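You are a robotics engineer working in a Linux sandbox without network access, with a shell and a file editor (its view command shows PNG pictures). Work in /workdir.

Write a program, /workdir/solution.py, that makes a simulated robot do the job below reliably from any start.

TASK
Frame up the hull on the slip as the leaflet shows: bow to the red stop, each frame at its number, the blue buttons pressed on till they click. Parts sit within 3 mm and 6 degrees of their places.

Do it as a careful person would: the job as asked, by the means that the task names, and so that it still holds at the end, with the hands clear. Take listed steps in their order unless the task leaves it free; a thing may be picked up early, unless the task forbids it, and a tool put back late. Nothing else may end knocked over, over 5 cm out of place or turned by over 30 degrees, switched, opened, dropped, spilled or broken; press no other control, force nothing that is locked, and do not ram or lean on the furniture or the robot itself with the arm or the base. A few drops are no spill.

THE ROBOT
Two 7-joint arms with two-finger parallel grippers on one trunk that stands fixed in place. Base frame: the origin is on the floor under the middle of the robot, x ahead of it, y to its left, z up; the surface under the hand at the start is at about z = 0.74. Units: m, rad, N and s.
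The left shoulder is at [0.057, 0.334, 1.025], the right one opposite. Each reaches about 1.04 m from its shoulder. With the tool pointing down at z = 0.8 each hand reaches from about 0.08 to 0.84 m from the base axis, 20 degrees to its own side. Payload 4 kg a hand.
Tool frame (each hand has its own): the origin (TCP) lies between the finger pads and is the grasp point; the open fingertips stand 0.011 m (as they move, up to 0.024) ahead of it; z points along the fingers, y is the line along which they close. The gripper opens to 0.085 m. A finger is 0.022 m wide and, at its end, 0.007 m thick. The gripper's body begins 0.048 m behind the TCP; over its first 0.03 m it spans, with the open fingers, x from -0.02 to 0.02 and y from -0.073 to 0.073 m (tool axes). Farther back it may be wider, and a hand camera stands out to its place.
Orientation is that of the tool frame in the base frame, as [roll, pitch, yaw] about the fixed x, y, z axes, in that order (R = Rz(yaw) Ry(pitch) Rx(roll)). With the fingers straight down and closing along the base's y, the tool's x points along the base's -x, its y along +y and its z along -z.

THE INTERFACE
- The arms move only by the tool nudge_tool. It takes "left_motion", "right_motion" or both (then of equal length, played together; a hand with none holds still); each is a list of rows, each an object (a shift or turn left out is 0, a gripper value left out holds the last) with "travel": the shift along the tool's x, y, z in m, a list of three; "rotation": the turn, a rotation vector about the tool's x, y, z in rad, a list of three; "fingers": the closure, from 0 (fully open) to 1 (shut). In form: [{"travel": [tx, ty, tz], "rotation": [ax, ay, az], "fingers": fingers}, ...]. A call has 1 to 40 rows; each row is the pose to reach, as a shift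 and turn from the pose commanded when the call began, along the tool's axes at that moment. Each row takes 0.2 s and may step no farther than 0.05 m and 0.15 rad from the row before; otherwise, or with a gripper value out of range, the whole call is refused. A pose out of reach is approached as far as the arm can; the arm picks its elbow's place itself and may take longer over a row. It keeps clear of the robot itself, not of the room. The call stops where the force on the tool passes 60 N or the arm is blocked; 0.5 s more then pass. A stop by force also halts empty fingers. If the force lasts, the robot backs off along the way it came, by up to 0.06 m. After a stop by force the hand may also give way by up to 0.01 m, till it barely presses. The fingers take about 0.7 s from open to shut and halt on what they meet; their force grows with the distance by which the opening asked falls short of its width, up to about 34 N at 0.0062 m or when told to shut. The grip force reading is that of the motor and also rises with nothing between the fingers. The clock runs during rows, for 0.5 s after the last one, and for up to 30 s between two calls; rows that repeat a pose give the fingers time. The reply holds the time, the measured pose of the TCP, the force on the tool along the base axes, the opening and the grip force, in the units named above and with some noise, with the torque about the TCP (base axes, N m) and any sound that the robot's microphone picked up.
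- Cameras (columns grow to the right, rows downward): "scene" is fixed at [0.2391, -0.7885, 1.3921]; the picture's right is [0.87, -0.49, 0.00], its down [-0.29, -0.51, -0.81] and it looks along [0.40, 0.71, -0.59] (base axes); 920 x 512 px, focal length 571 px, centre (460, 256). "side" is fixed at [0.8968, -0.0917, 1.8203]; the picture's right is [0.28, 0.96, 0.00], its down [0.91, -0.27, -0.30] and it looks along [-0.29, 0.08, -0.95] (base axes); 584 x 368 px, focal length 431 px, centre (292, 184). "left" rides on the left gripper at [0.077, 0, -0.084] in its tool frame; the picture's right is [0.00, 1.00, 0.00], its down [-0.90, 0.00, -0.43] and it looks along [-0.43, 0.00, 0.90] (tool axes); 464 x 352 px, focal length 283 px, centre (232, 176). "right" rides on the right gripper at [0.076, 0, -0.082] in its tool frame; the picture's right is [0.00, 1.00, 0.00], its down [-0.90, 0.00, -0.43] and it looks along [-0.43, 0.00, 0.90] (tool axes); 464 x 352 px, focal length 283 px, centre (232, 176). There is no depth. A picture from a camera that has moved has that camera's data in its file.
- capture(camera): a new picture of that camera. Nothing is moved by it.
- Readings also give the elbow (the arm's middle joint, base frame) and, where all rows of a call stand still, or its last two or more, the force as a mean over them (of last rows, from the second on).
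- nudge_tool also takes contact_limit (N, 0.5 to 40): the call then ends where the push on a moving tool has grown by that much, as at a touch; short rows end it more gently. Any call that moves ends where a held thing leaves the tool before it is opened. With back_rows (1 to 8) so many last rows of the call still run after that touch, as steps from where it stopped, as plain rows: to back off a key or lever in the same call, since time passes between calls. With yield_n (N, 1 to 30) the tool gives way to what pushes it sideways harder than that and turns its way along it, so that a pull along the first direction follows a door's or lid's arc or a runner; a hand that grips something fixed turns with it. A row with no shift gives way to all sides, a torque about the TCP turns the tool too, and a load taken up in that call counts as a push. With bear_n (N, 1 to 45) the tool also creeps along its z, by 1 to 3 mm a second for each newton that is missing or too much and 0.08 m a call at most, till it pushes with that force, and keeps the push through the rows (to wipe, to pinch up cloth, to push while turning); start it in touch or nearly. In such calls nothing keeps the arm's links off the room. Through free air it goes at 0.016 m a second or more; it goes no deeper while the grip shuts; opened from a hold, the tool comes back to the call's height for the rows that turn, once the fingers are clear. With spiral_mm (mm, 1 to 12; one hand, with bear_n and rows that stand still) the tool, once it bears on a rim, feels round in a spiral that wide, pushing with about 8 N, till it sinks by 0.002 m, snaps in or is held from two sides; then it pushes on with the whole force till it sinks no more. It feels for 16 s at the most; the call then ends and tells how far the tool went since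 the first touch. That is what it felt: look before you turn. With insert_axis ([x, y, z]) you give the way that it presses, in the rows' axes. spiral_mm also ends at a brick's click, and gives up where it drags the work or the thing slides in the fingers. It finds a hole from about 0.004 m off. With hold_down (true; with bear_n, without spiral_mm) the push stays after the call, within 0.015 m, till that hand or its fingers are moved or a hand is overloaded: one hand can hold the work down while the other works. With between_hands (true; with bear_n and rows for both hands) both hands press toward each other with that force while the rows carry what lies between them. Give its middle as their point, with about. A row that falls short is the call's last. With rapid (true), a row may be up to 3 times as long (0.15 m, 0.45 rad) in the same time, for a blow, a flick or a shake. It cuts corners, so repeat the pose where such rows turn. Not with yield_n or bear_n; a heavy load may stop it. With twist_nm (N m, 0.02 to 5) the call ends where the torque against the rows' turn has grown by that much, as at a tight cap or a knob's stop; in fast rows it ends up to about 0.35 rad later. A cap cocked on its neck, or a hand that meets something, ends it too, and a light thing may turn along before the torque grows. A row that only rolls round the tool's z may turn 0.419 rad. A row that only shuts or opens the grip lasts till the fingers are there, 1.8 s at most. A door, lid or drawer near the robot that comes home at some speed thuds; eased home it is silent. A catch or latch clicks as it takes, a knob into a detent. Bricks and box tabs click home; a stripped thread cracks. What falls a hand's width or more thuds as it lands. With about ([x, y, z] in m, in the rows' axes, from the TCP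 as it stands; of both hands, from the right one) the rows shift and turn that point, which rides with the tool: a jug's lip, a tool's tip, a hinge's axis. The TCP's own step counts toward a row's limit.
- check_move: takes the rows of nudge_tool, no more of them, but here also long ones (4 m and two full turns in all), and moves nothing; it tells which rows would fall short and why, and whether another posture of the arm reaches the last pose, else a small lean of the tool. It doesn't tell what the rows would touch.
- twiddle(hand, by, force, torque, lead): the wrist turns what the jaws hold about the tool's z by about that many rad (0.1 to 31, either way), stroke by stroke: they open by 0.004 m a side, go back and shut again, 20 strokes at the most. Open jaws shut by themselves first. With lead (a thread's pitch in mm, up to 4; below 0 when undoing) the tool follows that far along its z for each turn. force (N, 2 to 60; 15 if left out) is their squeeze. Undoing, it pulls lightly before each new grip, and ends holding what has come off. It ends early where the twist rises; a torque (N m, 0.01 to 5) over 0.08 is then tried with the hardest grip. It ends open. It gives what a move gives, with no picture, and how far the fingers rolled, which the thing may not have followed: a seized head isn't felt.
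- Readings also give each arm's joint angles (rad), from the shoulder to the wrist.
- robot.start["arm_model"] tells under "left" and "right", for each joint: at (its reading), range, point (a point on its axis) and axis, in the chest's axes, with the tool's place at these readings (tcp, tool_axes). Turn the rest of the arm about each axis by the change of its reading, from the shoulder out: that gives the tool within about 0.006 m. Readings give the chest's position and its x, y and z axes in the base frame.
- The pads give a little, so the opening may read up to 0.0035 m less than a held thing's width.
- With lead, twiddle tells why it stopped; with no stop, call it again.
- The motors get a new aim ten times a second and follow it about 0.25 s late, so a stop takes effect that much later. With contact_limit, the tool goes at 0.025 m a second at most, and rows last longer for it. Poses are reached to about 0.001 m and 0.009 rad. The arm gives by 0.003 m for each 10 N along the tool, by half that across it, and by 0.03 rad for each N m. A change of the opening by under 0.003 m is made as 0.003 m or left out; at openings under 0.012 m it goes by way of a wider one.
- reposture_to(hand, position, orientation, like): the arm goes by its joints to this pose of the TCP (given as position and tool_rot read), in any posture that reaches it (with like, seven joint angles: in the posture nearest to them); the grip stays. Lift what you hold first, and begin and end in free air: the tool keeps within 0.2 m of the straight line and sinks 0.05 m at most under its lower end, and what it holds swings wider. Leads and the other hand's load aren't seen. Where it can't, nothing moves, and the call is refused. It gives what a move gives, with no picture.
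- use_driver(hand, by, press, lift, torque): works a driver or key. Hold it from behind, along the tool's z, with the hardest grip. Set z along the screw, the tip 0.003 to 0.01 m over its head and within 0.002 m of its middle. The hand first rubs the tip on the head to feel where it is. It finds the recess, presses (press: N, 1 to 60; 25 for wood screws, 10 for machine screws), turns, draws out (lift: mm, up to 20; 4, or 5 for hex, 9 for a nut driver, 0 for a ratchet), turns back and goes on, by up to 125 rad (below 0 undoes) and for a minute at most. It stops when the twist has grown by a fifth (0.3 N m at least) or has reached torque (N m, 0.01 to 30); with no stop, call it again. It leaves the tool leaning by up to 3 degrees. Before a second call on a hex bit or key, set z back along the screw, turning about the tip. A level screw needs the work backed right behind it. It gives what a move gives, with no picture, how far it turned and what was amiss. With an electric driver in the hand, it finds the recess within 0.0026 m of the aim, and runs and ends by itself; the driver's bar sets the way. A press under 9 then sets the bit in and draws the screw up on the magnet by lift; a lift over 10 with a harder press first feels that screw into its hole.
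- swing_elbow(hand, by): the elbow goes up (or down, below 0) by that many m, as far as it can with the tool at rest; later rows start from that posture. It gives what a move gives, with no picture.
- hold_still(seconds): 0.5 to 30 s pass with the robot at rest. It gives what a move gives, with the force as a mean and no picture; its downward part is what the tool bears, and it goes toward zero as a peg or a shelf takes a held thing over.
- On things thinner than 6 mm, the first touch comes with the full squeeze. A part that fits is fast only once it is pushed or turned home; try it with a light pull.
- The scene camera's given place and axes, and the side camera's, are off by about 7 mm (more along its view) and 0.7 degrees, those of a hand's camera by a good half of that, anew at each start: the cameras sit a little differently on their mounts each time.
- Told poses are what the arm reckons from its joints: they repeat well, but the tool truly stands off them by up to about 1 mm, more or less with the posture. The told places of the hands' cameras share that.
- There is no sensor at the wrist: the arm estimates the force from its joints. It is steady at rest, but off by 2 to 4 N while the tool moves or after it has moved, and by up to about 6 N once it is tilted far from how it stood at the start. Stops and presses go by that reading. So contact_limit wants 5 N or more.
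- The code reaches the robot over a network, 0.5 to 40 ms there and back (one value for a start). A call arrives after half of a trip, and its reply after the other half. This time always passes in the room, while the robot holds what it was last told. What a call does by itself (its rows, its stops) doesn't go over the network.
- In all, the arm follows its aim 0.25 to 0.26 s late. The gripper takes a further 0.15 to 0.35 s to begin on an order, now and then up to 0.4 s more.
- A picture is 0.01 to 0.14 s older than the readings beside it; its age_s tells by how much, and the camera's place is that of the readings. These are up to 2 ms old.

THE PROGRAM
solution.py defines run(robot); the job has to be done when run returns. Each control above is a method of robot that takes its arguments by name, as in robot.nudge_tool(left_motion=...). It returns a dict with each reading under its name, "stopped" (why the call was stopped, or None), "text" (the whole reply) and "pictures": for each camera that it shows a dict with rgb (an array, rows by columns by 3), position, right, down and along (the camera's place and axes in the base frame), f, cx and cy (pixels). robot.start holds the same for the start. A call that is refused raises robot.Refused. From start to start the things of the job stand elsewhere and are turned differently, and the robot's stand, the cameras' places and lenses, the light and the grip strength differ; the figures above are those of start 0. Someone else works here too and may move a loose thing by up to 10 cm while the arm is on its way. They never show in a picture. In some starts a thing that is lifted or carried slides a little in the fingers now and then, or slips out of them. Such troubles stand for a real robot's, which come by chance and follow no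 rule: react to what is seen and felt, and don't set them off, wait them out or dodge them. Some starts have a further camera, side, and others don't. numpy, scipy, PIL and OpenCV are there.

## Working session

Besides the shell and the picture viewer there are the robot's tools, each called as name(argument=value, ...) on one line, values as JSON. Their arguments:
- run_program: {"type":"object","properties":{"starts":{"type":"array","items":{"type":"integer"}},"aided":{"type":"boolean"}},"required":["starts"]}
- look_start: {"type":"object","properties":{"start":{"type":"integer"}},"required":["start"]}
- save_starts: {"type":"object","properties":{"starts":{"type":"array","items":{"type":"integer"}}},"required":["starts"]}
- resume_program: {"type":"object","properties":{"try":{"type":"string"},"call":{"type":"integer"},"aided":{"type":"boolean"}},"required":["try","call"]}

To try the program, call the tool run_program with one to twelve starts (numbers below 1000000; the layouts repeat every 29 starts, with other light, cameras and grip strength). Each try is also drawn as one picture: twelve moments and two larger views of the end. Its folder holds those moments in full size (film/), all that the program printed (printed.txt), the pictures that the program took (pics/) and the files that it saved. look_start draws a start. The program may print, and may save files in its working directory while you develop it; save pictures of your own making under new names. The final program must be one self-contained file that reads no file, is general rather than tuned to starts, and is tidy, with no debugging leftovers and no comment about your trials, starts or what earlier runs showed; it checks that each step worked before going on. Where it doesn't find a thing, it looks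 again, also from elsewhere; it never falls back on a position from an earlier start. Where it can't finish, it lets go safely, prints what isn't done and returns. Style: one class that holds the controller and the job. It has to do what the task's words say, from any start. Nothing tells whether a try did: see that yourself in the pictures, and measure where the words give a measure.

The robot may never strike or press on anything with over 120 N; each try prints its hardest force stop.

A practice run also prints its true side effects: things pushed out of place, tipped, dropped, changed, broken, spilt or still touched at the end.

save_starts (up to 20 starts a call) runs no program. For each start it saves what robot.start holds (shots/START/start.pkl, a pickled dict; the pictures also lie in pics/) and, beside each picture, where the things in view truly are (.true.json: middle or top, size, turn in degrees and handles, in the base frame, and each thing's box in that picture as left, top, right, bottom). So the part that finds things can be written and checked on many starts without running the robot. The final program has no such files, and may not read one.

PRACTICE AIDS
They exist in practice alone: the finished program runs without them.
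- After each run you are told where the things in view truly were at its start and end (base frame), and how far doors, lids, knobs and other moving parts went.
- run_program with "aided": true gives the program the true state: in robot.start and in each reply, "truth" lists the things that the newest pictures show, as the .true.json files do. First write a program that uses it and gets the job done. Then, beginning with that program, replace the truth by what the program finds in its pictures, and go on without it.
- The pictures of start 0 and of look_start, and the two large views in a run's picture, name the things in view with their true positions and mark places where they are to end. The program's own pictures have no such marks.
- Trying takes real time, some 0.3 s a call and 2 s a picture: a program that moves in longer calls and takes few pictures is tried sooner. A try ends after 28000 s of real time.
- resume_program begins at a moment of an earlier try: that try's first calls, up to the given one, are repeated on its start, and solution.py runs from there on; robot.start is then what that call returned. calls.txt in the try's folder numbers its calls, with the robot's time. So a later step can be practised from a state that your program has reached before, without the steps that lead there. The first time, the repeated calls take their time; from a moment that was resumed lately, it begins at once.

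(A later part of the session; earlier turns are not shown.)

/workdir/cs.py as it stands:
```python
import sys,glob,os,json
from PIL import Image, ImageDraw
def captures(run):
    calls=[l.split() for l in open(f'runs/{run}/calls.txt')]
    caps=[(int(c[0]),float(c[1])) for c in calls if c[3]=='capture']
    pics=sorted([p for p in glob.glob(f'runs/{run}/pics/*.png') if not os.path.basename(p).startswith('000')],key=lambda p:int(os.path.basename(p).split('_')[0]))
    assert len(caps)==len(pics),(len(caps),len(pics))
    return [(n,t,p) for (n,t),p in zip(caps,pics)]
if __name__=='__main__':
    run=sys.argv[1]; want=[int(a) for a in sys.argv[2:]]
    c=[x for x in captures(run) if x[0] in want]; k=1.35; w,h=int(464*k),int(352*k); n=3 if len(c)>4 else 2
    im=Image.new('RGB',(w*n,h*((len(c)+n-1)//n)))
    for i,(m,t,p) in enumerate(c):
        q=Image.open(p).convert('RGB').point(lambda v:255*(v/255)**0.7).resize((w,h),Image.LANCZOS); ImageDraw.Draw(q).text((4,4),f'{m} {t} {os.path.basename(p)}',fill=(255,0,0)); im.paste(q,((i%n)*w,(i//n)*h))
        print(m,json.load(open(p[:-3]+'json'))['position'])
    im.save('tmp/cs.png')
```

View /workdir/tmp/cs.png

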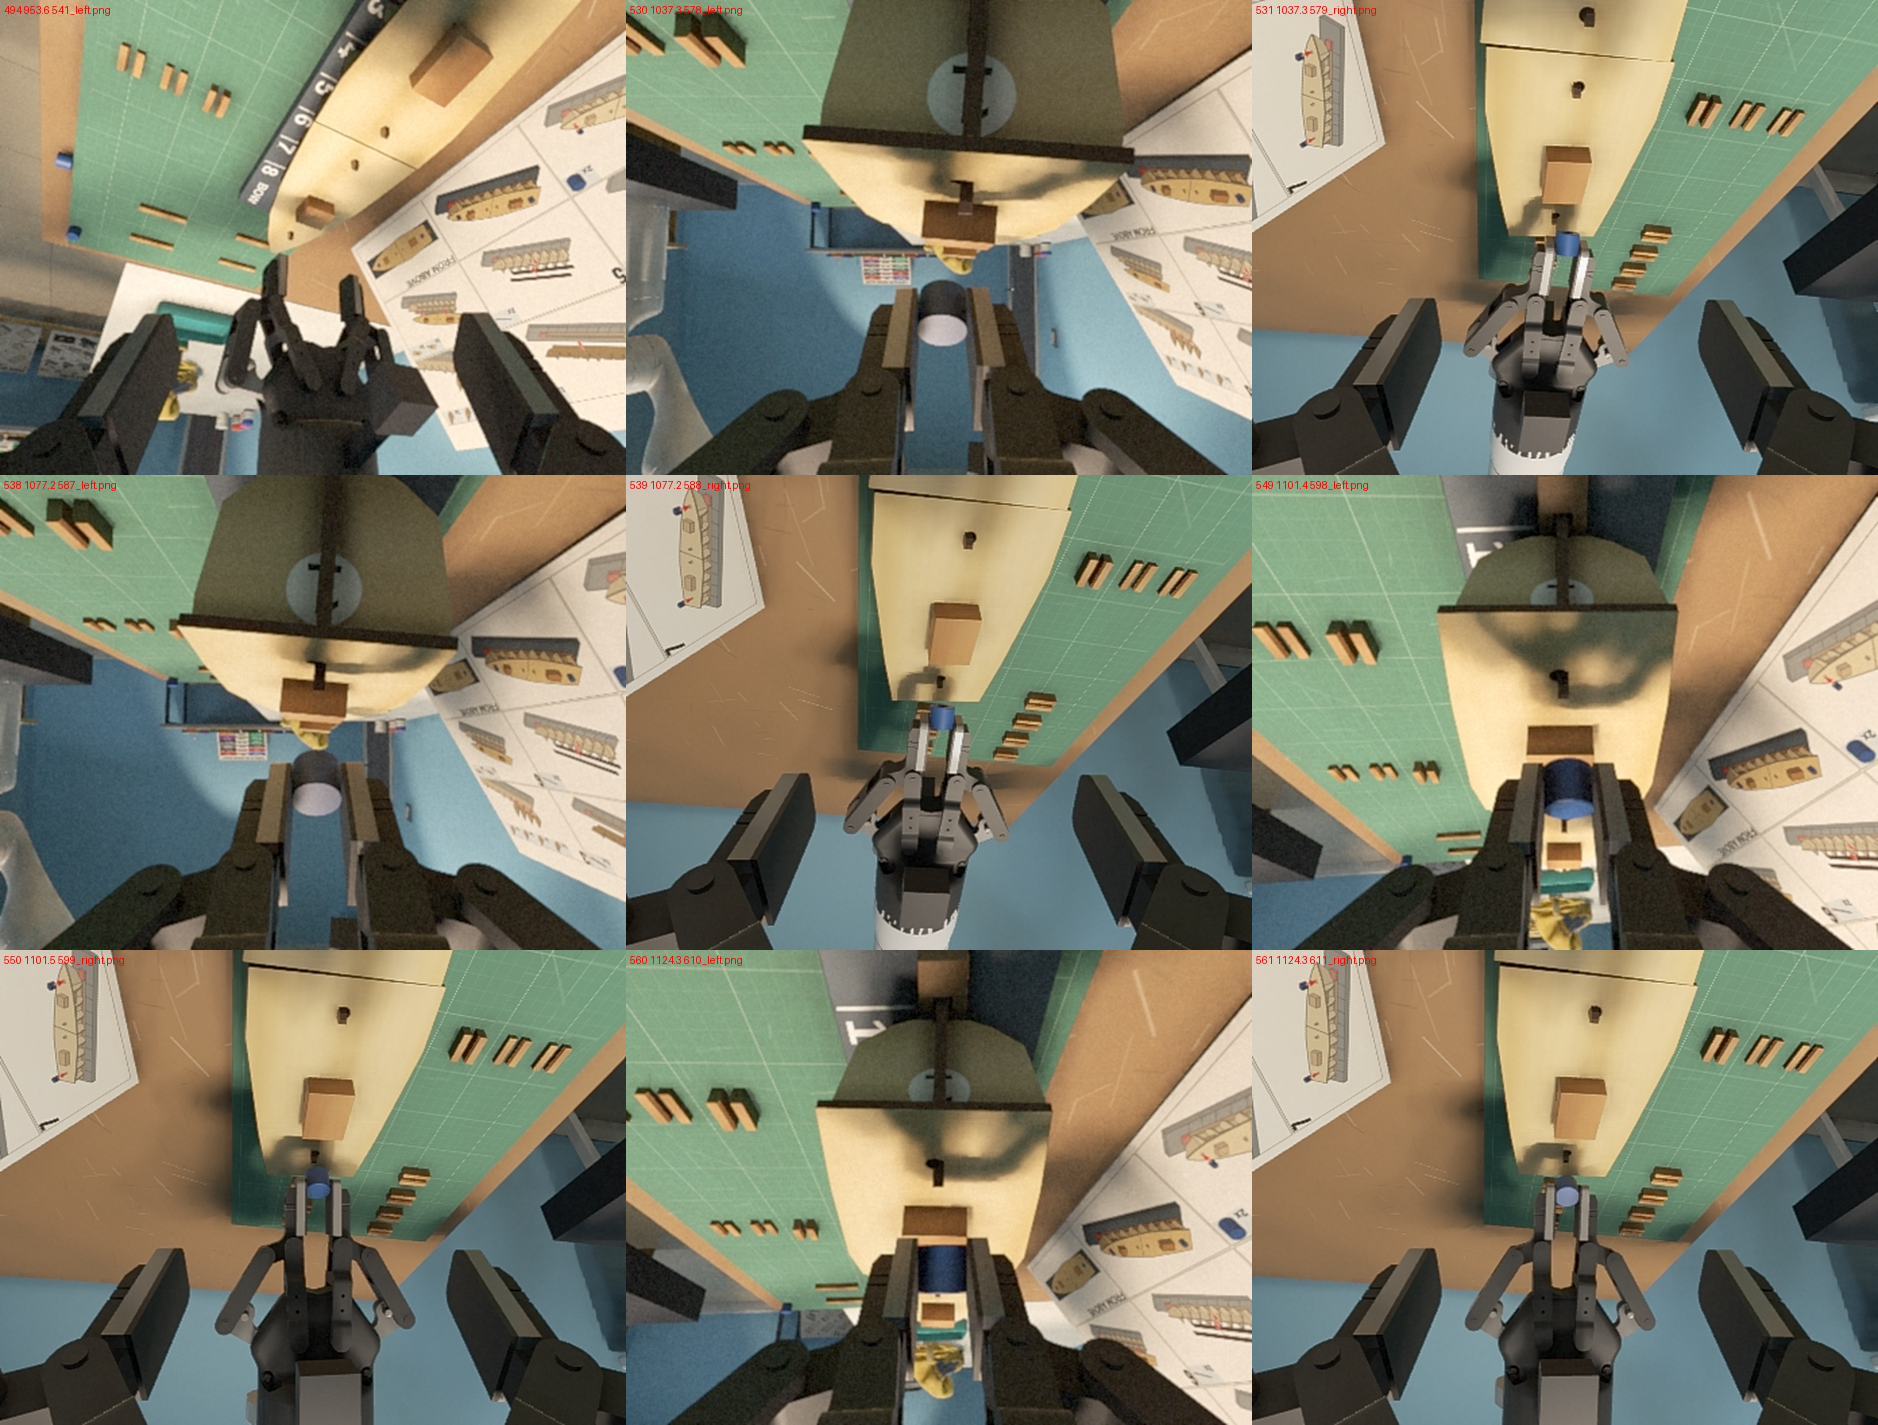

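```bash
cd /workdir && python cs.py 033_start1042 493 499 503 507 512 515 518 521 671; sed -n 519,548p runs/033_start1042/calls.txt | cut -c1-200
```

```text
493 [0.588, 0.0589, 1.0049]
499 [0.5119, -0.1798, 0.9037]
503 [0.413, -0.0339, 0.9035]
507 [0.4083, -0.3221, 0.9036]
512 [0.3653, -0.2685, 1.019]
515 [0.3701, -0.0891, 1.0189]
518 [0.3678, -0.1793, 1.0187]
521 [0.3675, -0.1801, 0.9013]
671 [0.5079, -0.1613, 0.8803]
519 1008.2 s nudge_tool
520 1013.7 s nudge_tool
521 1013.7 s capture
522 1014.6 s nudge_tool
523 1016.5 s nudge_tool
524 1017.9 s nudge_tool
525 1019.6 s nudge_tool
526 1021.3 s nudge_tool
527 1026.7 s reposture_to
528 1029.6 s nudge_tool
529 1037.3 s reposture_to
530 1037.3 s capture
531 1037.3 s capture
532 1046.9 s nudge_tool
533 1054.4 s reposture_to
534 1060.5 s reposture_to
535 1066.5 s reposture_to
536 1069.4 s nudge_tool
537 1077.2 s reposture_to
538 1077.2 s capture
539 1077.2 s capture
540 1080.4 s nudge_tool
541 1081.3 s nudge_tool
542 1082.2 s nudge_tool
543 1084.7 s nudge_tool
544 1087.2 s nudge_tool
545 1090.5 s nudge_tool
546 1094.6 s nudge_tool
547 1099.5 s nudge_tool
548 1101.4 s nudge_tool
```

View /workdir/tmp/cs.png

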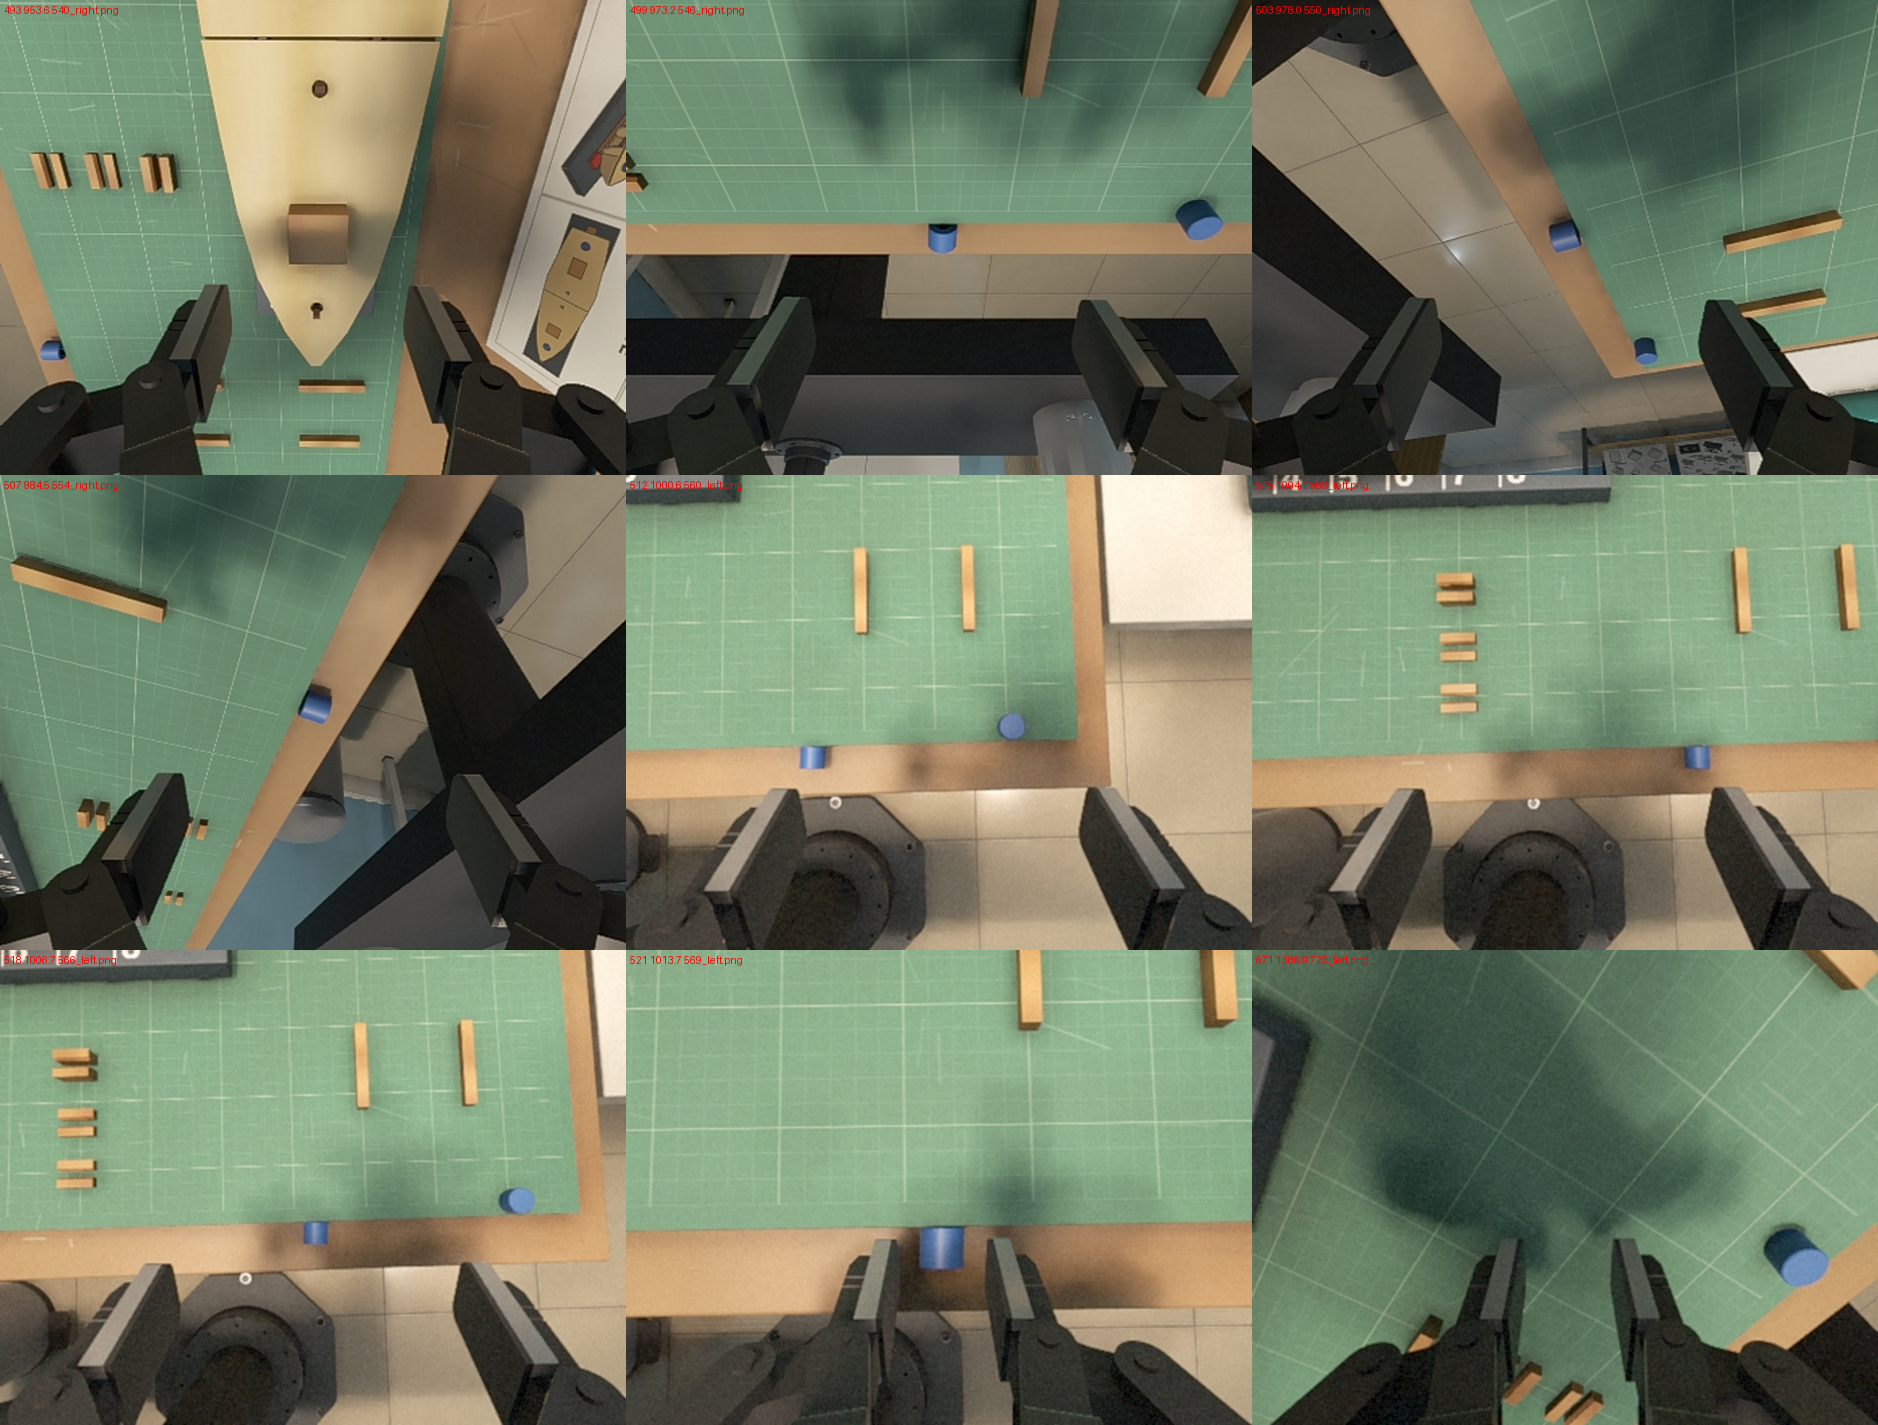

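```bash
cd /workdir && grep -n "    def " solution.py | sed -n 1,140p | awk -F'def ' '{printf "%s %s; ", $1, $2} END{print ""}' | tr -s ' ' | cut -c1-6000; sed -n '/def call/,/# -----.*look/p' solution.py | head -260
```

```text
254: layer(outline, start, end, stuff=None):; 826: outline(inset):; 996: at(x, y, z, yaw=0):; 1090: __init__(self, robot):; 1108: tool(self, hand):; 1112: gap(self, hand):; 1115: joints(self, hand):; 1119: level(self):; 1122: things(self):; 1125: hull(self):; 1128: held(self, hand):; 1131: carriers(self, holder):; 1135: holder_pose(self, holder):; 1138: where(self, thing):; 1141: middle(self, thing):; 1144: give(self, part, holder):; 1147: forget(self, part):; 1152: lose(self, part, why):; 1156: goal(self, part):; 1160: obstacles(self, *but):; 1165: on_mat(self, points, margin):; 1168: on_table(self, points):; 1172: floor(self, points):; 1175: parking(self, hand):; 1178: carried(self, hand, tool):; 1181: aloft(self, tool, bodies):; 1187: call(self, control, **arguments):; 1202: follow(self, hand, waypoints, **options):; 1207: move(self, hand, target, guard=None, step=0.04):; 1213: settle(self, hand, target):; 1222: fingers(self, hand, gap):; 1226: rise(self, hand):; 1232: is_free(self, hand, joints, margin=12 * MM):; 1239: arms_apart(self, hand, joints, other_joints):; 1242: route(self, hand, target, margin=12 * MM):; 1259: travel(self, hand, target):; 1268: swing_to(self, hand, tool, joints, splits=3):; 1282: can_travel(self, hand, tool):; 1286: park(self, hand):; 1290: within_reach(self, hand, tool):; 1300: look(self, hand):; 1311: viewpoint(self, hand, target, azimuth, slant, distance):; 1315: look_from(self, hand, tools, gap=OPEN):; 1326: chain(self, view, thing):; 1331: sightings(self, views, things):; 1332: covers(view, thing):; 1339: fit(self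, views, thing, shift, yaw, reach, lift=1.0, tilt=0.7, ends=0.2):; 1353: overview(self, round_):; 1365: region(self, margin):; 1369: find_slip(self, views):; 1371: judge(T, judges):; 1395: calibrate(self, views):; 1397: pads(view):; 1423: rests(self, part, stray):; 1431: find_kind(self, views, group, stray, bar):; 1452: blue_spots(self, view, level):; 1458: find_buttons(self, views, group, heights=(4,)):; 1474: find_tumbled(self, views, shape, spot):; 1492: doubt(self, thing):; 1501: sought_in_vain(self, shape, middle):; 1504: is_taken(self, trial):; 1514: find_parts(self, views, bar=SEEN):; 1523: first_survey(self):; 1537: find_mat(self, views, farther_views):; 1543: find_leaflet(self, views):; 1547: survey(self, views, bar):; 1558: seek(self, part, spot):; 1571: locate(self, part):; 1589: choose(self, part):; 1598: confirm(self, part, share):; 1603: examine(self, button):; 1626: identify(self, part, views):; 1638: holds(self, part, at, grasps=None, hands=HANDS, slant=0.4):; 1656: over_floor(self, bodies):; 1660: has_room(self, part, hold, gap, gone=()):; 1667: bare_around(self, part):; 1672: clutter(self, points, bare):; 1677: takes(self, part, rescues, gone=()):; 1689: risk(self, part):; 1692: pairs(self, part, takes, puts):; 1694: cost(pair):; 1701: plan_handover(self, part, takes, puts):; 1731: room(self, part):; 1737: blocker(self, part):; 1739: bears(one):; 1753: shifts(self, part):; 1758: overlaps(shift):; 1768: slides(self, part):; 1775: will_do(tool, gap):; 1785: shoves(self, part):; 1791: hand_for(self, tools):; 1796: pushers(self, part, shift):; 1815: plan_push(self, part, shifts):; 1831: free_places(self, part, turn):; 1844: plan_set_down(self, part, takes, puts):; 1861: watching_poses(self, hand, part):; 1879: watch(self, hand, part):; 1892: find_again(self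, part, views):; 1898: grip(self, hand, part, grasp):; 1910: take(self, part, take):; 1937: hand_over(self, part, offer, twin, put):; 1959: push(self, part, hand, tool, stroke):; 1974: lay_down(self, part):; 1993: set_down(self, part, at):; 2004: put_away(self, part):; 2016: measure_hull(self, views, hull):; 2030: find_in_hand(self, part, views, hull, unknowns, roll=0.5):; 2046: find_ends(self, stringer, views):; 2057: observe(self, part, hand, watching):; 2066: misfit(self, part):; 2075: lean(self):; 2078: stand_up(self, hand):; 2085: press(self, hand, clicks):; 2093: insert(self, part, twin, watching):; 2113: withdraw(self, part, why):; 2118: seat(self, part):; 2150: make_room(self, part, takes):; 2165: fetch(self, part):; 2198: clear_hands(self):; 2203: attempt(self, step, *arguments):; 2212: fit_in(self, part):; 2221: straighten(self, part):; 2237: view_hull(self):; 2249: check_seats(self):; 2261: inspect(self):; 2270: work(self, step, *arguments):; 2277: unseated(self):; 2280: assemble(self):; 2288: build(self):; 
    def call(self, control, **arguments):
        """Runs a control and tells whether it was stopped. Counts clicks and notices a part that has slipped out."""
        self.reading = getattr(self.robot, control)(**arguments)
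        self.clicks += "snap" in str(self.reading.get("heard"))
        stopped = self.reading["stopped"]
        if "left the tool" in str(stopped):
            self.reading = self.robot.hold_still(seconds=1)
        for hand in HANDS:
            for part in self.held(hand):
                if self.gap(hand) < 0.7 * part.grasp.width - 1.8 * MM:
                    self.forget(part)
                    self.fingers(hand, self.gap(hand) + 0.012)
                    raise RuntimeError("it slipped out of the fingers")
        return bool(stopped)

    def follow(self, hand, waypoints, **options):
        steps = [offset(self.tool(hand), waypoint) for waypoint in (*waypoints, waypoints[-1])]
        rows = [{"travel": list(step[:3]), "rotation": list(step[3:])} for step in steps]
        return self.call("nudge_tool", **{hand + "_motion": rows}, **options)

    def move(self, hand, target, guard=None, step=0.04):
        """Moves straight to the target. With a guard (N) it ends at a touch."""
        start = self.tool(hand)
        way = between(start, target, max(step, np.linalg.norm((target - start)[:3, 3]) / 38))
        return self.follow(hand, way, **({"contact_limit": guard} if guard else {}))

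    def settle(self, hand, target):
        """Moves as near to the target as the arm's steps allow."""
        for _ in range(3):
            shift, turn = (target - self.tool(hand))[:3, 3], offset(self.tool(hand), target)[3:]
            if np.linalg.norm(shift[:2]) < 0.55 * MM and abs(shift[2]) < 1.5 * MM and np.abs(turn).max() < 0.006:
                return
            if self.move(hand, target):
                raise RuntimeError("the arm was stopped")

    def fingers(self, hand, gap):
        if abs(gap - self.gap(hand)) > 1 * MM:
            self.call("nudge_tool", **{hand + "_motion": [{"fingers": float(1 - gap / OPEN)}] * 2})

    def rise(self, hand):
        tool = self.tool(hand)
        above = self.aloft(tool, self.carried(hand, tool))
        if above[2, 3] > tool[2, 3] + 5 * MM and self.move(hand, above, step=0.025):
            raise RuntimeError("the arm was stopped on its way up")

    def is_free(self, hand, joints, margin=12 * MM):
        """Whether the arm, its hand and its load are clear of everything in this posture."""
        bodies, second = self.carried(hand, forward(self.arms[hand], joints)[0]), other(hand)
        return (lowest(bodies) > self.level + 0.05
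                and self.arms_apart(hand, joints, self.joints(second)) > ARM_WIDTH + 3 * margin
                and not clash(bodies, self.obstacles() + self.carried(second, self.tool(second)), margin))

    def arms_apart(self, hand, joints, other_joints):
        return apart(arm_line(self.arms[hand], joints), arm_line(self.arms[other(hand)], other_joints))

    def route(self, hand, target, margin=12 * MM):
        """Poses with postures that lead to the target by free swings of the joints, or None."""
        if any(np.abs(target - tool).max() < 0.03 for tool in self.barred):
            return None
        detours, outward = [[]], side_of(hand) * 0.12
        for shift in ((-0.08, 0, 0.03), (0, 0, 0.08), (-0.16, 0, 0.08), (0.08, 0, 0.08), (0, outward, 0.05)):
            ends = [pose(shift) @ end for end in (self.tool(hand), target)]
            detours += [ends[:1], ends[1:], ends]
        for detour in detours:
            stops = [(tool, posture(self.arms[hand], tool)) for tool in (*detour, target)]
            corners = [self.joints(hand), *(joints for _, joints in stops)]
            if all(joints is not None for joints in corners):
                way = np.vstack([swing(start, end) for start, end in zip(corners, corners[1:])])
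                if all(self.is_free(hand, joints, margin) for joints in way):
                    return stops
        return None

    def travel(self, hand, target):
        """Takes the hand up and over to a pose in free air."""
        self.rise(hand)
        stops = self.route(hand, target) or self.route(hand, target, 3 * MM)
        if stops is None:
            raise RuntimeError(f"the {hand} arm has no free way")
        for tool, joints in stops:
            self.swing_to(hand, tool, joints)

    def swing_to(self, hand, tool, joints, splits=3):
        """Swings the joints to this posture; a swing that is refused is made in halves."""
        place, angles = list(tool[:3, 3]), list(Rotation.from_matrix(tool[:3, :3]).as_euler("xyz"))
        try:
            if self.call("reposture_to", hand=hand, position=place, orientation=angles, like=list(joints)):
                self.barred += [tool] * ("force" in str(self.reading["stopped"]))
                raise RuntimeError(f"the {hand} arm was stopped on its way")
        except self.robot.Refused:
            if not splits:
                raise
            halfway = (self.joints(hand) + joints) / 2
            self.swing_to(hand, forward(self.arms[hand], halfway)[0], halfway, splits - 1)
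            self.swing_to(hand, tool, joints, splits - 1)

    def can_travel(self, hand, tool):
        joints = posture(self.arms[hand], tool)
        return joints is not None and self.is_free(hand, joints) and self.route(hand, tool) is not None

    def park(self, hand):
        if np.linalg.norm((self.tool(hand) - self.parking(hand))[:3, 3]) > 0.02:
            self.travel(hand, self.parking(hand))

    def within_reach(self, hand, tool):
        """The tool's pose, shifted along the table as little as the arm needs."""
        outward = unit((tool[:3, 3] - self.arms[hand].points[1]) * (1, 1, 0))
        for shift in sorted(np.arange(-0.3, 0.2, 0.02), key=abs):
            if posture(self.arms[hand], pose(shift * outward) @ tool) is not None:
                return pose(shift * outward) @ tool
        return tool

    # ------------------------------------------------------------ seeing

    def look(self, hand):
        view = make_view(self.robot.capture(camera=hand)["pictures"][hand])
        view.hand, view.tool, view.other_tool = hand, Record(T=self.tool(hand)), self.tool(other(hand))
        view.chain = [back(self.mounts[hand]), back(view.tool)]
        view.gripper = gripper_shape(round(self.gap(hand), 4))
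        view.covers = [(view.gripper, view.chain[:1])]
        view.covers += [(shape, view.chain + [T]) for shape, T in hand_bodies(view.other_tool, self.gap(other(hand)))]
        view.covers.append((LEAFLET, view.chain + [self.leaflet]))
        view.hidden = hand_mask(view, view.covers[:1])
        return view

    def viewpoint(self, hand, target, azimuth, slant, distance):
        """The tool's pose that puts its camera at that vantage."""
        return vantage(target, azimuth, slant, distance) @ inverse(self.mounts[hand].T)

    def look_from(self, hand, tools, gap=OPEN):
        """Pictures from those of the poses that the arm can get to, as they are asked for."""
        self.park(other(hand))
        for tool in tools:
            self.rise(hand)
            if self.can_travel(hand, tool):
                self.travel(hand, tool)
                self.fingers(hand, gap)
                self.call("hold_still", seconds=0.5)
                yield self.look(hand)

    def chain(self, view, thing):
        if thing.holder == view.hand:
            return [view.chain[0], thing]
        return view.chain + ([view.other_tool] if thing.holder in HANDS else self.carriers(thing.holder)) + [thing]

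    def sightings(self, views, things):
        def covers(view, thing):
            others = [cover for cover in self.things() if cover is not thing]
            return view.covers + [(cover.shape, self.chain(view, cover)) for cover in others]

        return [sighting(view, thing.shape, self.chain(view, thing), covers(view, thing))
                for view in views for thing in things]

    def fit(self, views, thing, shift, yaw, reach, lift=1.0, tilt=0.7, ends=0.2):
        """Fits the pose of a thing at rest to the views, and tells how well they bear it out.
        It may be off by that shift and lift (mm), yaw and tilt (degrees), and by that reach in pixels.
        It counts against the fit if less than that share of the edges at its ends agree."""
        seen = self.sightings(views, self.hull() if thing is self.slip else [thing])
        up = np.abs(self.where(thing)[2, :3])
        loosen(thing, (1 - up) * shift + up * lift, (1 - up) * tilt + up * yaw)
        search(seen, [thing], reach)
        weakest = refine(seen, [thing])
        lone = len(views) > 3 and sum(support([one]) > 0.25 for one in seen) < 2
        return support(seen) - max(0, ends - weakest) - 0.15 * lone

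    # ------------------------------------------------------------ finding things

    def overview(self, round_):
        """Pictures of the whole mat; each round looks from other places."""
        spots = [[(0.10, 0.10, 0), (0.0, 0.13, -90), (-0.02, 0.52, 90)], [(-0.14, 0.03, -70), (0.05, 0.35, 0)],
                 [(0.10, 0.2, 60), (0.14, 0.42, 45)], [(-0.14, 0.25, 90), (-0.08, 0.3, -60)]][round_]
        views = []
        for hand in HANDS:
            side, camera = side_of(hand), pose(-self.mounts[hand].T[0, 3] * X)
            tools = [upright_tool(self.mat.T[:3, 3] + (x, side * y, 0.27), side * azimuth) @ camera
                     for x, y, azimuth in spots]
            views += self.look_from(hand, [self.within_reach(hand, tool) for tool in tools])
        return views

    def region(self, margin):
        """The near right and the far left corner of the mat with a margin."""
        return self.mat.T[:2, 3] + np.outer((-1, 1), MAT_HALF * MM + margin)

    def find_slip(self, views):
        """Finds the slip, with what stands on it. Each view offers places, and all views judge the likeliest."""
        def judge(T, judges):
            fits = []
            for view in judges:
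                self.slip.T = T
                share = self.fit([view], self.slip, 5, 1.5, 10, 3, 0.3)
                seen = self.sightings([view], self.hull())
                fits.append((share, sum(len(visible_edges(one)) for one in seen), self.slip.T))
            share = sum(share * count for share, count, _ in fits) / max(sum(count for _, count, _ in fits), 400)
            return share, max(fits, key=lambda one: one[0] * one[1])[2]

        before, level, offers = self.slip.T, self.level + BOARD * MM, []
        stops = np.vstack([blobs(view, view.stuff[..., RED], level + STOP[2], 0.024) for view in views])
        for view in views:
            claim(view, [])
            places = propose([view], [unexplained(view)], SLIP, pose(level * Z), *self.region(0.05), 2)
            for T, turn in itertools.product(places, (0, np.pi)):
                T = T @ pose(turn=turn * Z)
                off = apply(inverse(T), stops) - STOP
                off = off[(np.abs(off) < (0.15, 0.015, 0.01)).all(1)]
                offers.append(judge(T @ pose(np.median(off, axis=0) * X) if len(off) else T, [view]))
        found = [judge(T, views) for _, T in sorted(offers, key=lambda one: -one[0])[:4]]
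        share, self.slip.T = max([(SEEN, before), *found], key=lambda one: one[0])
        return share > SEEN

    def calibrate(self, views):
        """Finds how each camera sits on its hand, from the finger pads and from the slip seen from three sides."""
        def pads(view):
            return sighting(view, view.gripper, view.chain[:1], keep=view.gripper.plain)

        close = []
        for hand in HANDS:
            for azimuth, gap in ((0, OPEN), (-65, 0.03), (65, 0.02)):
                tool = upright_tool(self.slip.T[:3, 3] + (-0.01, side_of(hand) * 0.06, CLEARANCE + 0.005), azimuth)
                close += self.look_from(hand, [self.within_reach(hand, tool)], gap)
            own = [pads(view) for view in views + close if view.hand == hand]
            search(own, [loosen(self.mounts[hand], 5, 0.5)], 24)
            refine(own, [self.mounts[hand]])
        if self.fit(close, self.slip, 4, 1, 14, 3, 0.1) < SURE and not self.find_slip(close):
            raise RuntimeError("the slip was lost from sight")
        self.slip.T = pose(self.slip.T[:3, 3], heading(self.slip.T[:, 0]) * Z)
        self.mat.T[2, 3] = self.slip.T[2, 3] - BOARD * MM
        views = views + close
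        seen = self.sightings(views, [self.slip]) + [pads(view) for view in views]
        unknowns = [loosen(self.slip, 3, (0.002, 0.002, 1)), *self.mounts.values()]
        unknowns += [loosen(view.tool, 0.4, 0.12) for view in views]
        refine(seen, unknowns, (3, 2, 1.5, 1, 0.7, 0.6))
        self.mat.T[2, 3] = self.slip.T[2, 3] - BOARD * MM
        self.fit(views, self.mat, 5, 0.5, 10, 0.005, 0.001)
        for view in views:
            view.hidden = hand_mask(view, view.covers[:1])
        return views

    def rests(self, part, stray):
        """How a part may rest: its turn, the level under it, and how unsure its height and tilt are."""
        if "deck" in part.kind:
            return [(0 * X, self.level + height, 5, 6) for height in (0.008, 0, 0.02)[:3 if stray else 1]]
        levels = [self.level, self.level - MAT_THICKNESS * MM][:2 if stray else 1]
        flat = [90 * DEG * X, -90 * DEG * X][:2 if part is self.keel else 1] if stray else []
        return [(0 * X, level, 1, 0.7) for level in levels] + [(turn, level, 3, 2) for turn in flat for level in levels]

    def find_kind(self, views, group, stray, bar):
        """Finds as many as it can of these parts of one kind; frames are told apart by their outlines."""
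        for view in views:
            claim(view, self.sightings([view], self.things()))
        edges, found = [unexplained(view) for view in views], []
        region = self.region(0.12 if stray or "deck" in group[0].kind else -0.002)
        count = 12 * (1 + stray) if group[0].kind == "stringer" else 3 + len(group) // (1 + stray)
        for part in {id(part.shape): part for part in group}.values():
            for turn, level, lift, tilt in self.rests(part, stray):
                for T in propose(views, edges, part.shape, resting(part.shape, turn, level), *region, count):
                    trial = supposed(part.shape, T)
                    share = self.fit(views, trial, 4, 2.5, 10, lift, tilt)
                    if stray and share > 0.25:
                        share = self.fit(views, trial, (10, 2, 2), 1, 20, lift / 2, tilt / 2, ends=0.4)
                    found.append((share - self.doubt(trial), trial))
        for share, trial in sorted(found, key=lambda one: -one[0]):
```

```bash
cd /workdir && sed -n 1175,1186p solution.py; grep -n "^def hand_bodies" -B22 -A16 solution.py; grep -n "^def swing" -A8 solution.py; sed -n 1910,1936p solution.py; sed -n 2057,2197p solution.py; grep -n "CLEARANCE =" solution.py
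```

```text
    def parking(self, hand):
        return upright_tool([0.36, min(side_of(hand) * 0.56, self.mat.T[1, 3] + 0.57), 1.02], 0)

    def carried(self, hand, tool):
        return hand_bodies(tool, self.gap(hand)) + [(part.shape, tool @ part.T) for part in self.held(hand)]

    def aloft(self, tool, bodies):
        """The tool's pose raised till these bodies clear all on the table."""
        return raised(tool, max(0, self.level + CLEARANCE - lowest(bodies)))

    # ------------------------------------------------------------ moving

335-            found[near[boxed]] |= inside(solid.outline, local[boxed]) | (distance < margin)
336-    return found
337-
338-
339-def clash(bodies, others, margin):
340-    """Whether any of the bodies comes within the margin of any of the others; each is a shape and its pose."""
341-    for (a, at_a), (b, at_b) in itertools.product(bodies, others):
342-        if np.linalg.norm(apply(at_a, a.middle) - apply(at_b, b.middle)) < a.radius + b.radius + margin:
343-            step = inverse(at_b) @ at_a
344-            if within(b, apply(step, a.wire), margin).any() or within(a, apply(inverse(step), b.wire), margin).any():
345-                return True
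346-    return False
347-
348-
349-def wire_of(bodies):
350-    return np.vstack([apply(T, shape.wire) for shape, T in bodies])
351-
352-
353-def lowest(bodies):
354-    return min(apply(T, shape.corners)[:, 2].min() for shape, T in bodies)
355-
356-
357:def hand_bodies(tool, gap):
358-    return [(gripper_shape(round(gap * 5, 3) / 5), tool), (WRIST, tool)]
359-
360-
361-# ---------------------------------------------------------------- fitting shapes to pictures
362-
363-def loosen(node, shift, turn):
364-    """Makes a node's pose T an unknown, with how far it may be off along (mm) and about (degrees) its own axes."""
365-    node.expected = node.T.copy()
366-    node.spread = np.r_[np.broadcast_to(shift, 3) * MM, np.broadcast_to(turn, 3) * DEG]
367-    return node
368-
369-
370-def back(link):
371-    """A link of a chain, taken the other way."""
372-    return inverse(link) if isinstance(link, np.ndarray) else Record(reverse=link)
373-
908:def swing(start, end):
909-    """Postures on the way from one (left out) to another, with the joints turning evenly."""
910-    return np.linspace(start, end, int(np.abs((end - start) * (3, 3, 2, 2, 1, 1, 1)).max() / 0.15) + 2)[1:]
911-
912-
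913-# ---------------------------------------------------------------- the parts and the ways to hold them
914-
915-COMPASS = np.c_[circle(0, 0, 1, 24), np.zeros(24)]
916-
    def take(self, part, take):
        hand, grasp = take.hand, take.grasp
        part.T = part.T @ take.twin
        part.tried.append(take.tool)
        above = self.aloft(take.tool, hand_bodies(take.tool, 0))
        views = list(self.look_from(hand, [above @ pose(0.09 * Y), above @ pose(-0.09 * Y), above]))
        if np.linalg.norm((self.tool(hand) - above)[:3, 3]) > 0.01:
            raise RuntimeError(f"the {hand} arm cannot get over it")
        self.find_again(part, views)
        if part.kind == "frame":
            self.identify(part, views)
        self.fingers(hand, grasp.opening)
        top = apply(self.where(part), part.shape.corners)[:, 2].max()
        clear = top + 8 * MM - lowest(hand_bodies(self.where(part) @ grasp.T, grasp.opening))
        if self.move(hand, backed_off(self.where(part) @ grasp.T, clear), guard=8):
            self.lose(part, "something is in the way over it")
        self.find_again(part, [*views[-2:], self.look(hand)])
        tool = self.where(part) @ grasp.T
        self.settle(hand, backed_off(tool, clear))
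        if self.move(hand, tool, guard=7, step=4 * MM) and self.tool(hand)[2, 3] > tool[2, 3] + 2.5 * MM:
            self.move(hand, backed_off(self.tool(hand), clear), step=0.015)
            raise RuntimeError("the fingers met something beside it")
        part.taken_from = self.where(part)
        if not self.grip(hand, part, grasp):
            self.confirm(part, 0)
        self.move(hand, raised(self.tool(hand), 0.02), step=5 * MM)

    def observe(self, part, hand, watching):
        """Measures the hull and the part, in the hand or just let go, with the hand's camera and the watching one."""
        views = [self.look(hand)] + ([self.look(other(hand))] if watching else [])
        hull = self.sightings(views, [thing for thing in self.hull() if thing is not part])
        share = self.find_in_hand(part, views, hull, self.measure_hull(views, hull))
        if part.kind == "stringer" and part.holder == hand and watching:
            self.find_ends(part, views)
        return share

    def misfit(self, part):
        """How far the part's middle is from its seat, and by what angle it is turned from it."""
        at, seat = self.where(part), self.goal(part)
        shift = np.linalg.norm(apply(at, part.shape.middle) - apply(seat, part.shape.middle))
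        if part.kind == "button":
            return shift, np.arccos(np.clip(at[:3, 2] @ seat[:3, 2], -1, 1))
        turns = [offset(seat @ twin, at)[3:] for twin in part.shape.twins]
        return shift, min(np.linalg.norm(turn * (0.4 if part.kind == "stringer" else 1, 1, 1)) for turn in turns)

    def lean(self):
        return abs(offset(self.keel.seat, self.keel.T)[3])

    def stand_up(self, hand):
        """Rights the hull, which can lean in its groove, by the part that the hand still holds."""
        lean, leaning = self.lean(), self.where(self.keel)
        self.keel.T = pose(self.keel.T[:3, 3], heading(self.keel.T[:, 0]) * Z)
        if lean > 0.7 * DEG:
            self.move(hand, self.where(self.keel) @ inverse(leaning) @ self.tool(hand), guard=10, step=1 * MM)

    def press(self, hand, clicks):
        """Presses ever harder, by the spring of the arm, till there is a click."""
        for depth in (5, 9, 13, 17):
            if self.clicks == clicks:
                levels = [*range(1, depth + 1), depth, depth, depth / 2, 0]
                self.follow(hand, [raised(self.tool(hand), -level * MM) for level in levels])
        return self.clicks > clicks

    def insert(self, part, twin, watching):
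        """Lowers the held part into its seat by sight and by feel. If it catches, lifts it and looks again.
        If that is of no use, or it has slid so far that the fingers have no room, puts it away for a new grasp.
        A frame that has entered the keel's slot is left to sink, since a pull on it can lift the hull."""
        hand, clicks = part.holder, self.clicks
        leeway = {"frame": 18, "button": 4.5}.get(part.kind, 2) * MM
        for shift in ((0, 0), (0, 0), (0.9, 0), (-0.9, 0), (0, 0.9), (0, -0.9)):
            self.observe(part, hand, watching)
            tool = pose(self.slip.T[:3, :2] @ shift * MM) @ self.goal(part) @ twin @ inverse(part.T)
            if clash(hand_bodies(tool, self.gap(hand)), self.obstacles(), -0.7 * MM):
                break
            self.settle(hand, raised(tool, part.depth + HOVER))
            self.settle(hand, raised(tool, part.depth + 4 * MM))
            self.move(hand, raised(tool, -1.5 * MM), guard=8, step=2 * MM)
            short = self.tool(hand)[2, 3] - tool[2, 3]
            if short < leeway and (part.kind != "button" or self.press(hand, clicks)):
                return
            self.move(hand, raised(self.tool(hand), part.depth + HOVER - short), step=5 * MM)
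        self.withdraw(part, "it does not go in")

    def withdraw(self, part, why):
        self.clear_hands()
        self.put_away(part)
        self.lose(part, why)

    def seat(self, part):
        """Carries the held part to its place, seats it, lets go and looks whether it sits."""
        hand, grasp = part.holder, Record(**{**vars(part.grasp), "T": inverse(part.T)})
        puts = self.holds(part, self.goal(part), [grasp], [hand])
        puts.sort(key=lambda put: put.cost + 0.15 * np.abs(put.joints - self.joints(hand)).max())
        put = next((put for put in puts if self.has_room(part, put, grasp.width + RELEASE / 2)), None)
        if put is None:
            return self.put_away(part)
        self.travel(hand, self.aloft(put.tool, self.carried(hand, put.tool)))
        part.offered = True
        if self.move(hand, raised(put.tool, part.depth + HOVER), guard=8):
            self.withdraw(part, "something is in the way over the hull")
        watching = self.watch(other(hand), part)
        self.insert(part, put.twin, watching)
        if part.kind == "button":
            self.observe(part, hand, watching)
        self.give(part, "slip" if part is self.keel else "keel")
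        self.stand_up(hand)
        self.fingers(hand, grasp.width + RELEASE)
        self.move(hand, raised(self.tool(hand), 0.06), step=0.015)
        self.fingers(hand, 0.06)
        share = self.observe(part, hand, watching)
        shift, turn = self.misfit(part)
        part.seated = part.kind == "button" or share > SEEN and shift < 2.6 * MM and turn < 5 * DEG
        if part.seated:
            play = offset(part.seat, part.T @ inverse(put.twin))
            slack, yaw = np.clip(play[:3], -0.6 * MM, 0.6 * MM) * (1, 1, 0), play[5] * (part.kind == "frame")
            part.T = part.seat @ pose(slack, yaw * Z)
        self.park(other(hand))

    # ------------------------------------------------------------ the job

    def make_room(self, part, takes):
        """Pushes a plate clear, or takes away what stands by a part that is hard to get. Tells whether it did."""
        plate = part.kind != "button"
        push = plate and self.plan_push(part, itertools.islice(self.slides(part), 60))
        blocker = None if push else self.blocker(part)
        if blocker:
            self.take(blocker, min(self.takes(blocker, []), key=lambda take: take.cost))
            self.put_away(blocker)
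            return True
        if plate and not push and all(take.risk > 2 * RISKY for take in takes):
            push = self.plan_push(part, self.shoves(part))
        if push:
            self.push(part, *push)
        return bool(push)

    def fetch(self, part):
        """Takes the part in a grasp that can seat it; if there is none, moves it to where there is one.
        If it has been offered to the hull before, the hull is checked first."""
        self.locate(part)
        if part.offered:
            part.offered = False
            self.check_seats()
        if part.kind == "button":
            self.examine(part)
        takes, puts = self.takes(part, []), self.holds(part, self.goal(part))
        direct = next(self.pairs(part, takes, puts), None)
        if direct:
            return self.take(part, direct[0])
        takes = self.takes(part, part.rescues)
        if all(take.risk > RISKY for take in takes) and self.make_room(part, takes):
            return
        if not takes:
            self.lose(part, "no hand can get at it")
        takes = [take for take in takes if take.risk < RISKY + min(one.risk for one in takes)]
        pinches = distinct(take.grasp for take in takes if take.grasp.width == PLY * MM)
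        direct = next(self.pairs(part, takes, self.holds(part, self.goal(part), pinches)), None)
        if direct:
            return self.take(part, direct[0])
        handover = None if part.kind == "button" else self.plan_handover(part, takes, puts)
        if handover:
            self.take(part, handover[0])
            return self.hand_over(part, *handover[1:])
        detour = self.plan_set_down(part, takes, puts)
        if detour:
            self.take(part, detour[0])
            return self.set_down(part, detour[1].at @ detour[1].twin)
        self.take(part, min(takes, key=lambda take: take.cost))

1047:CLEARANCE = 0.135
```

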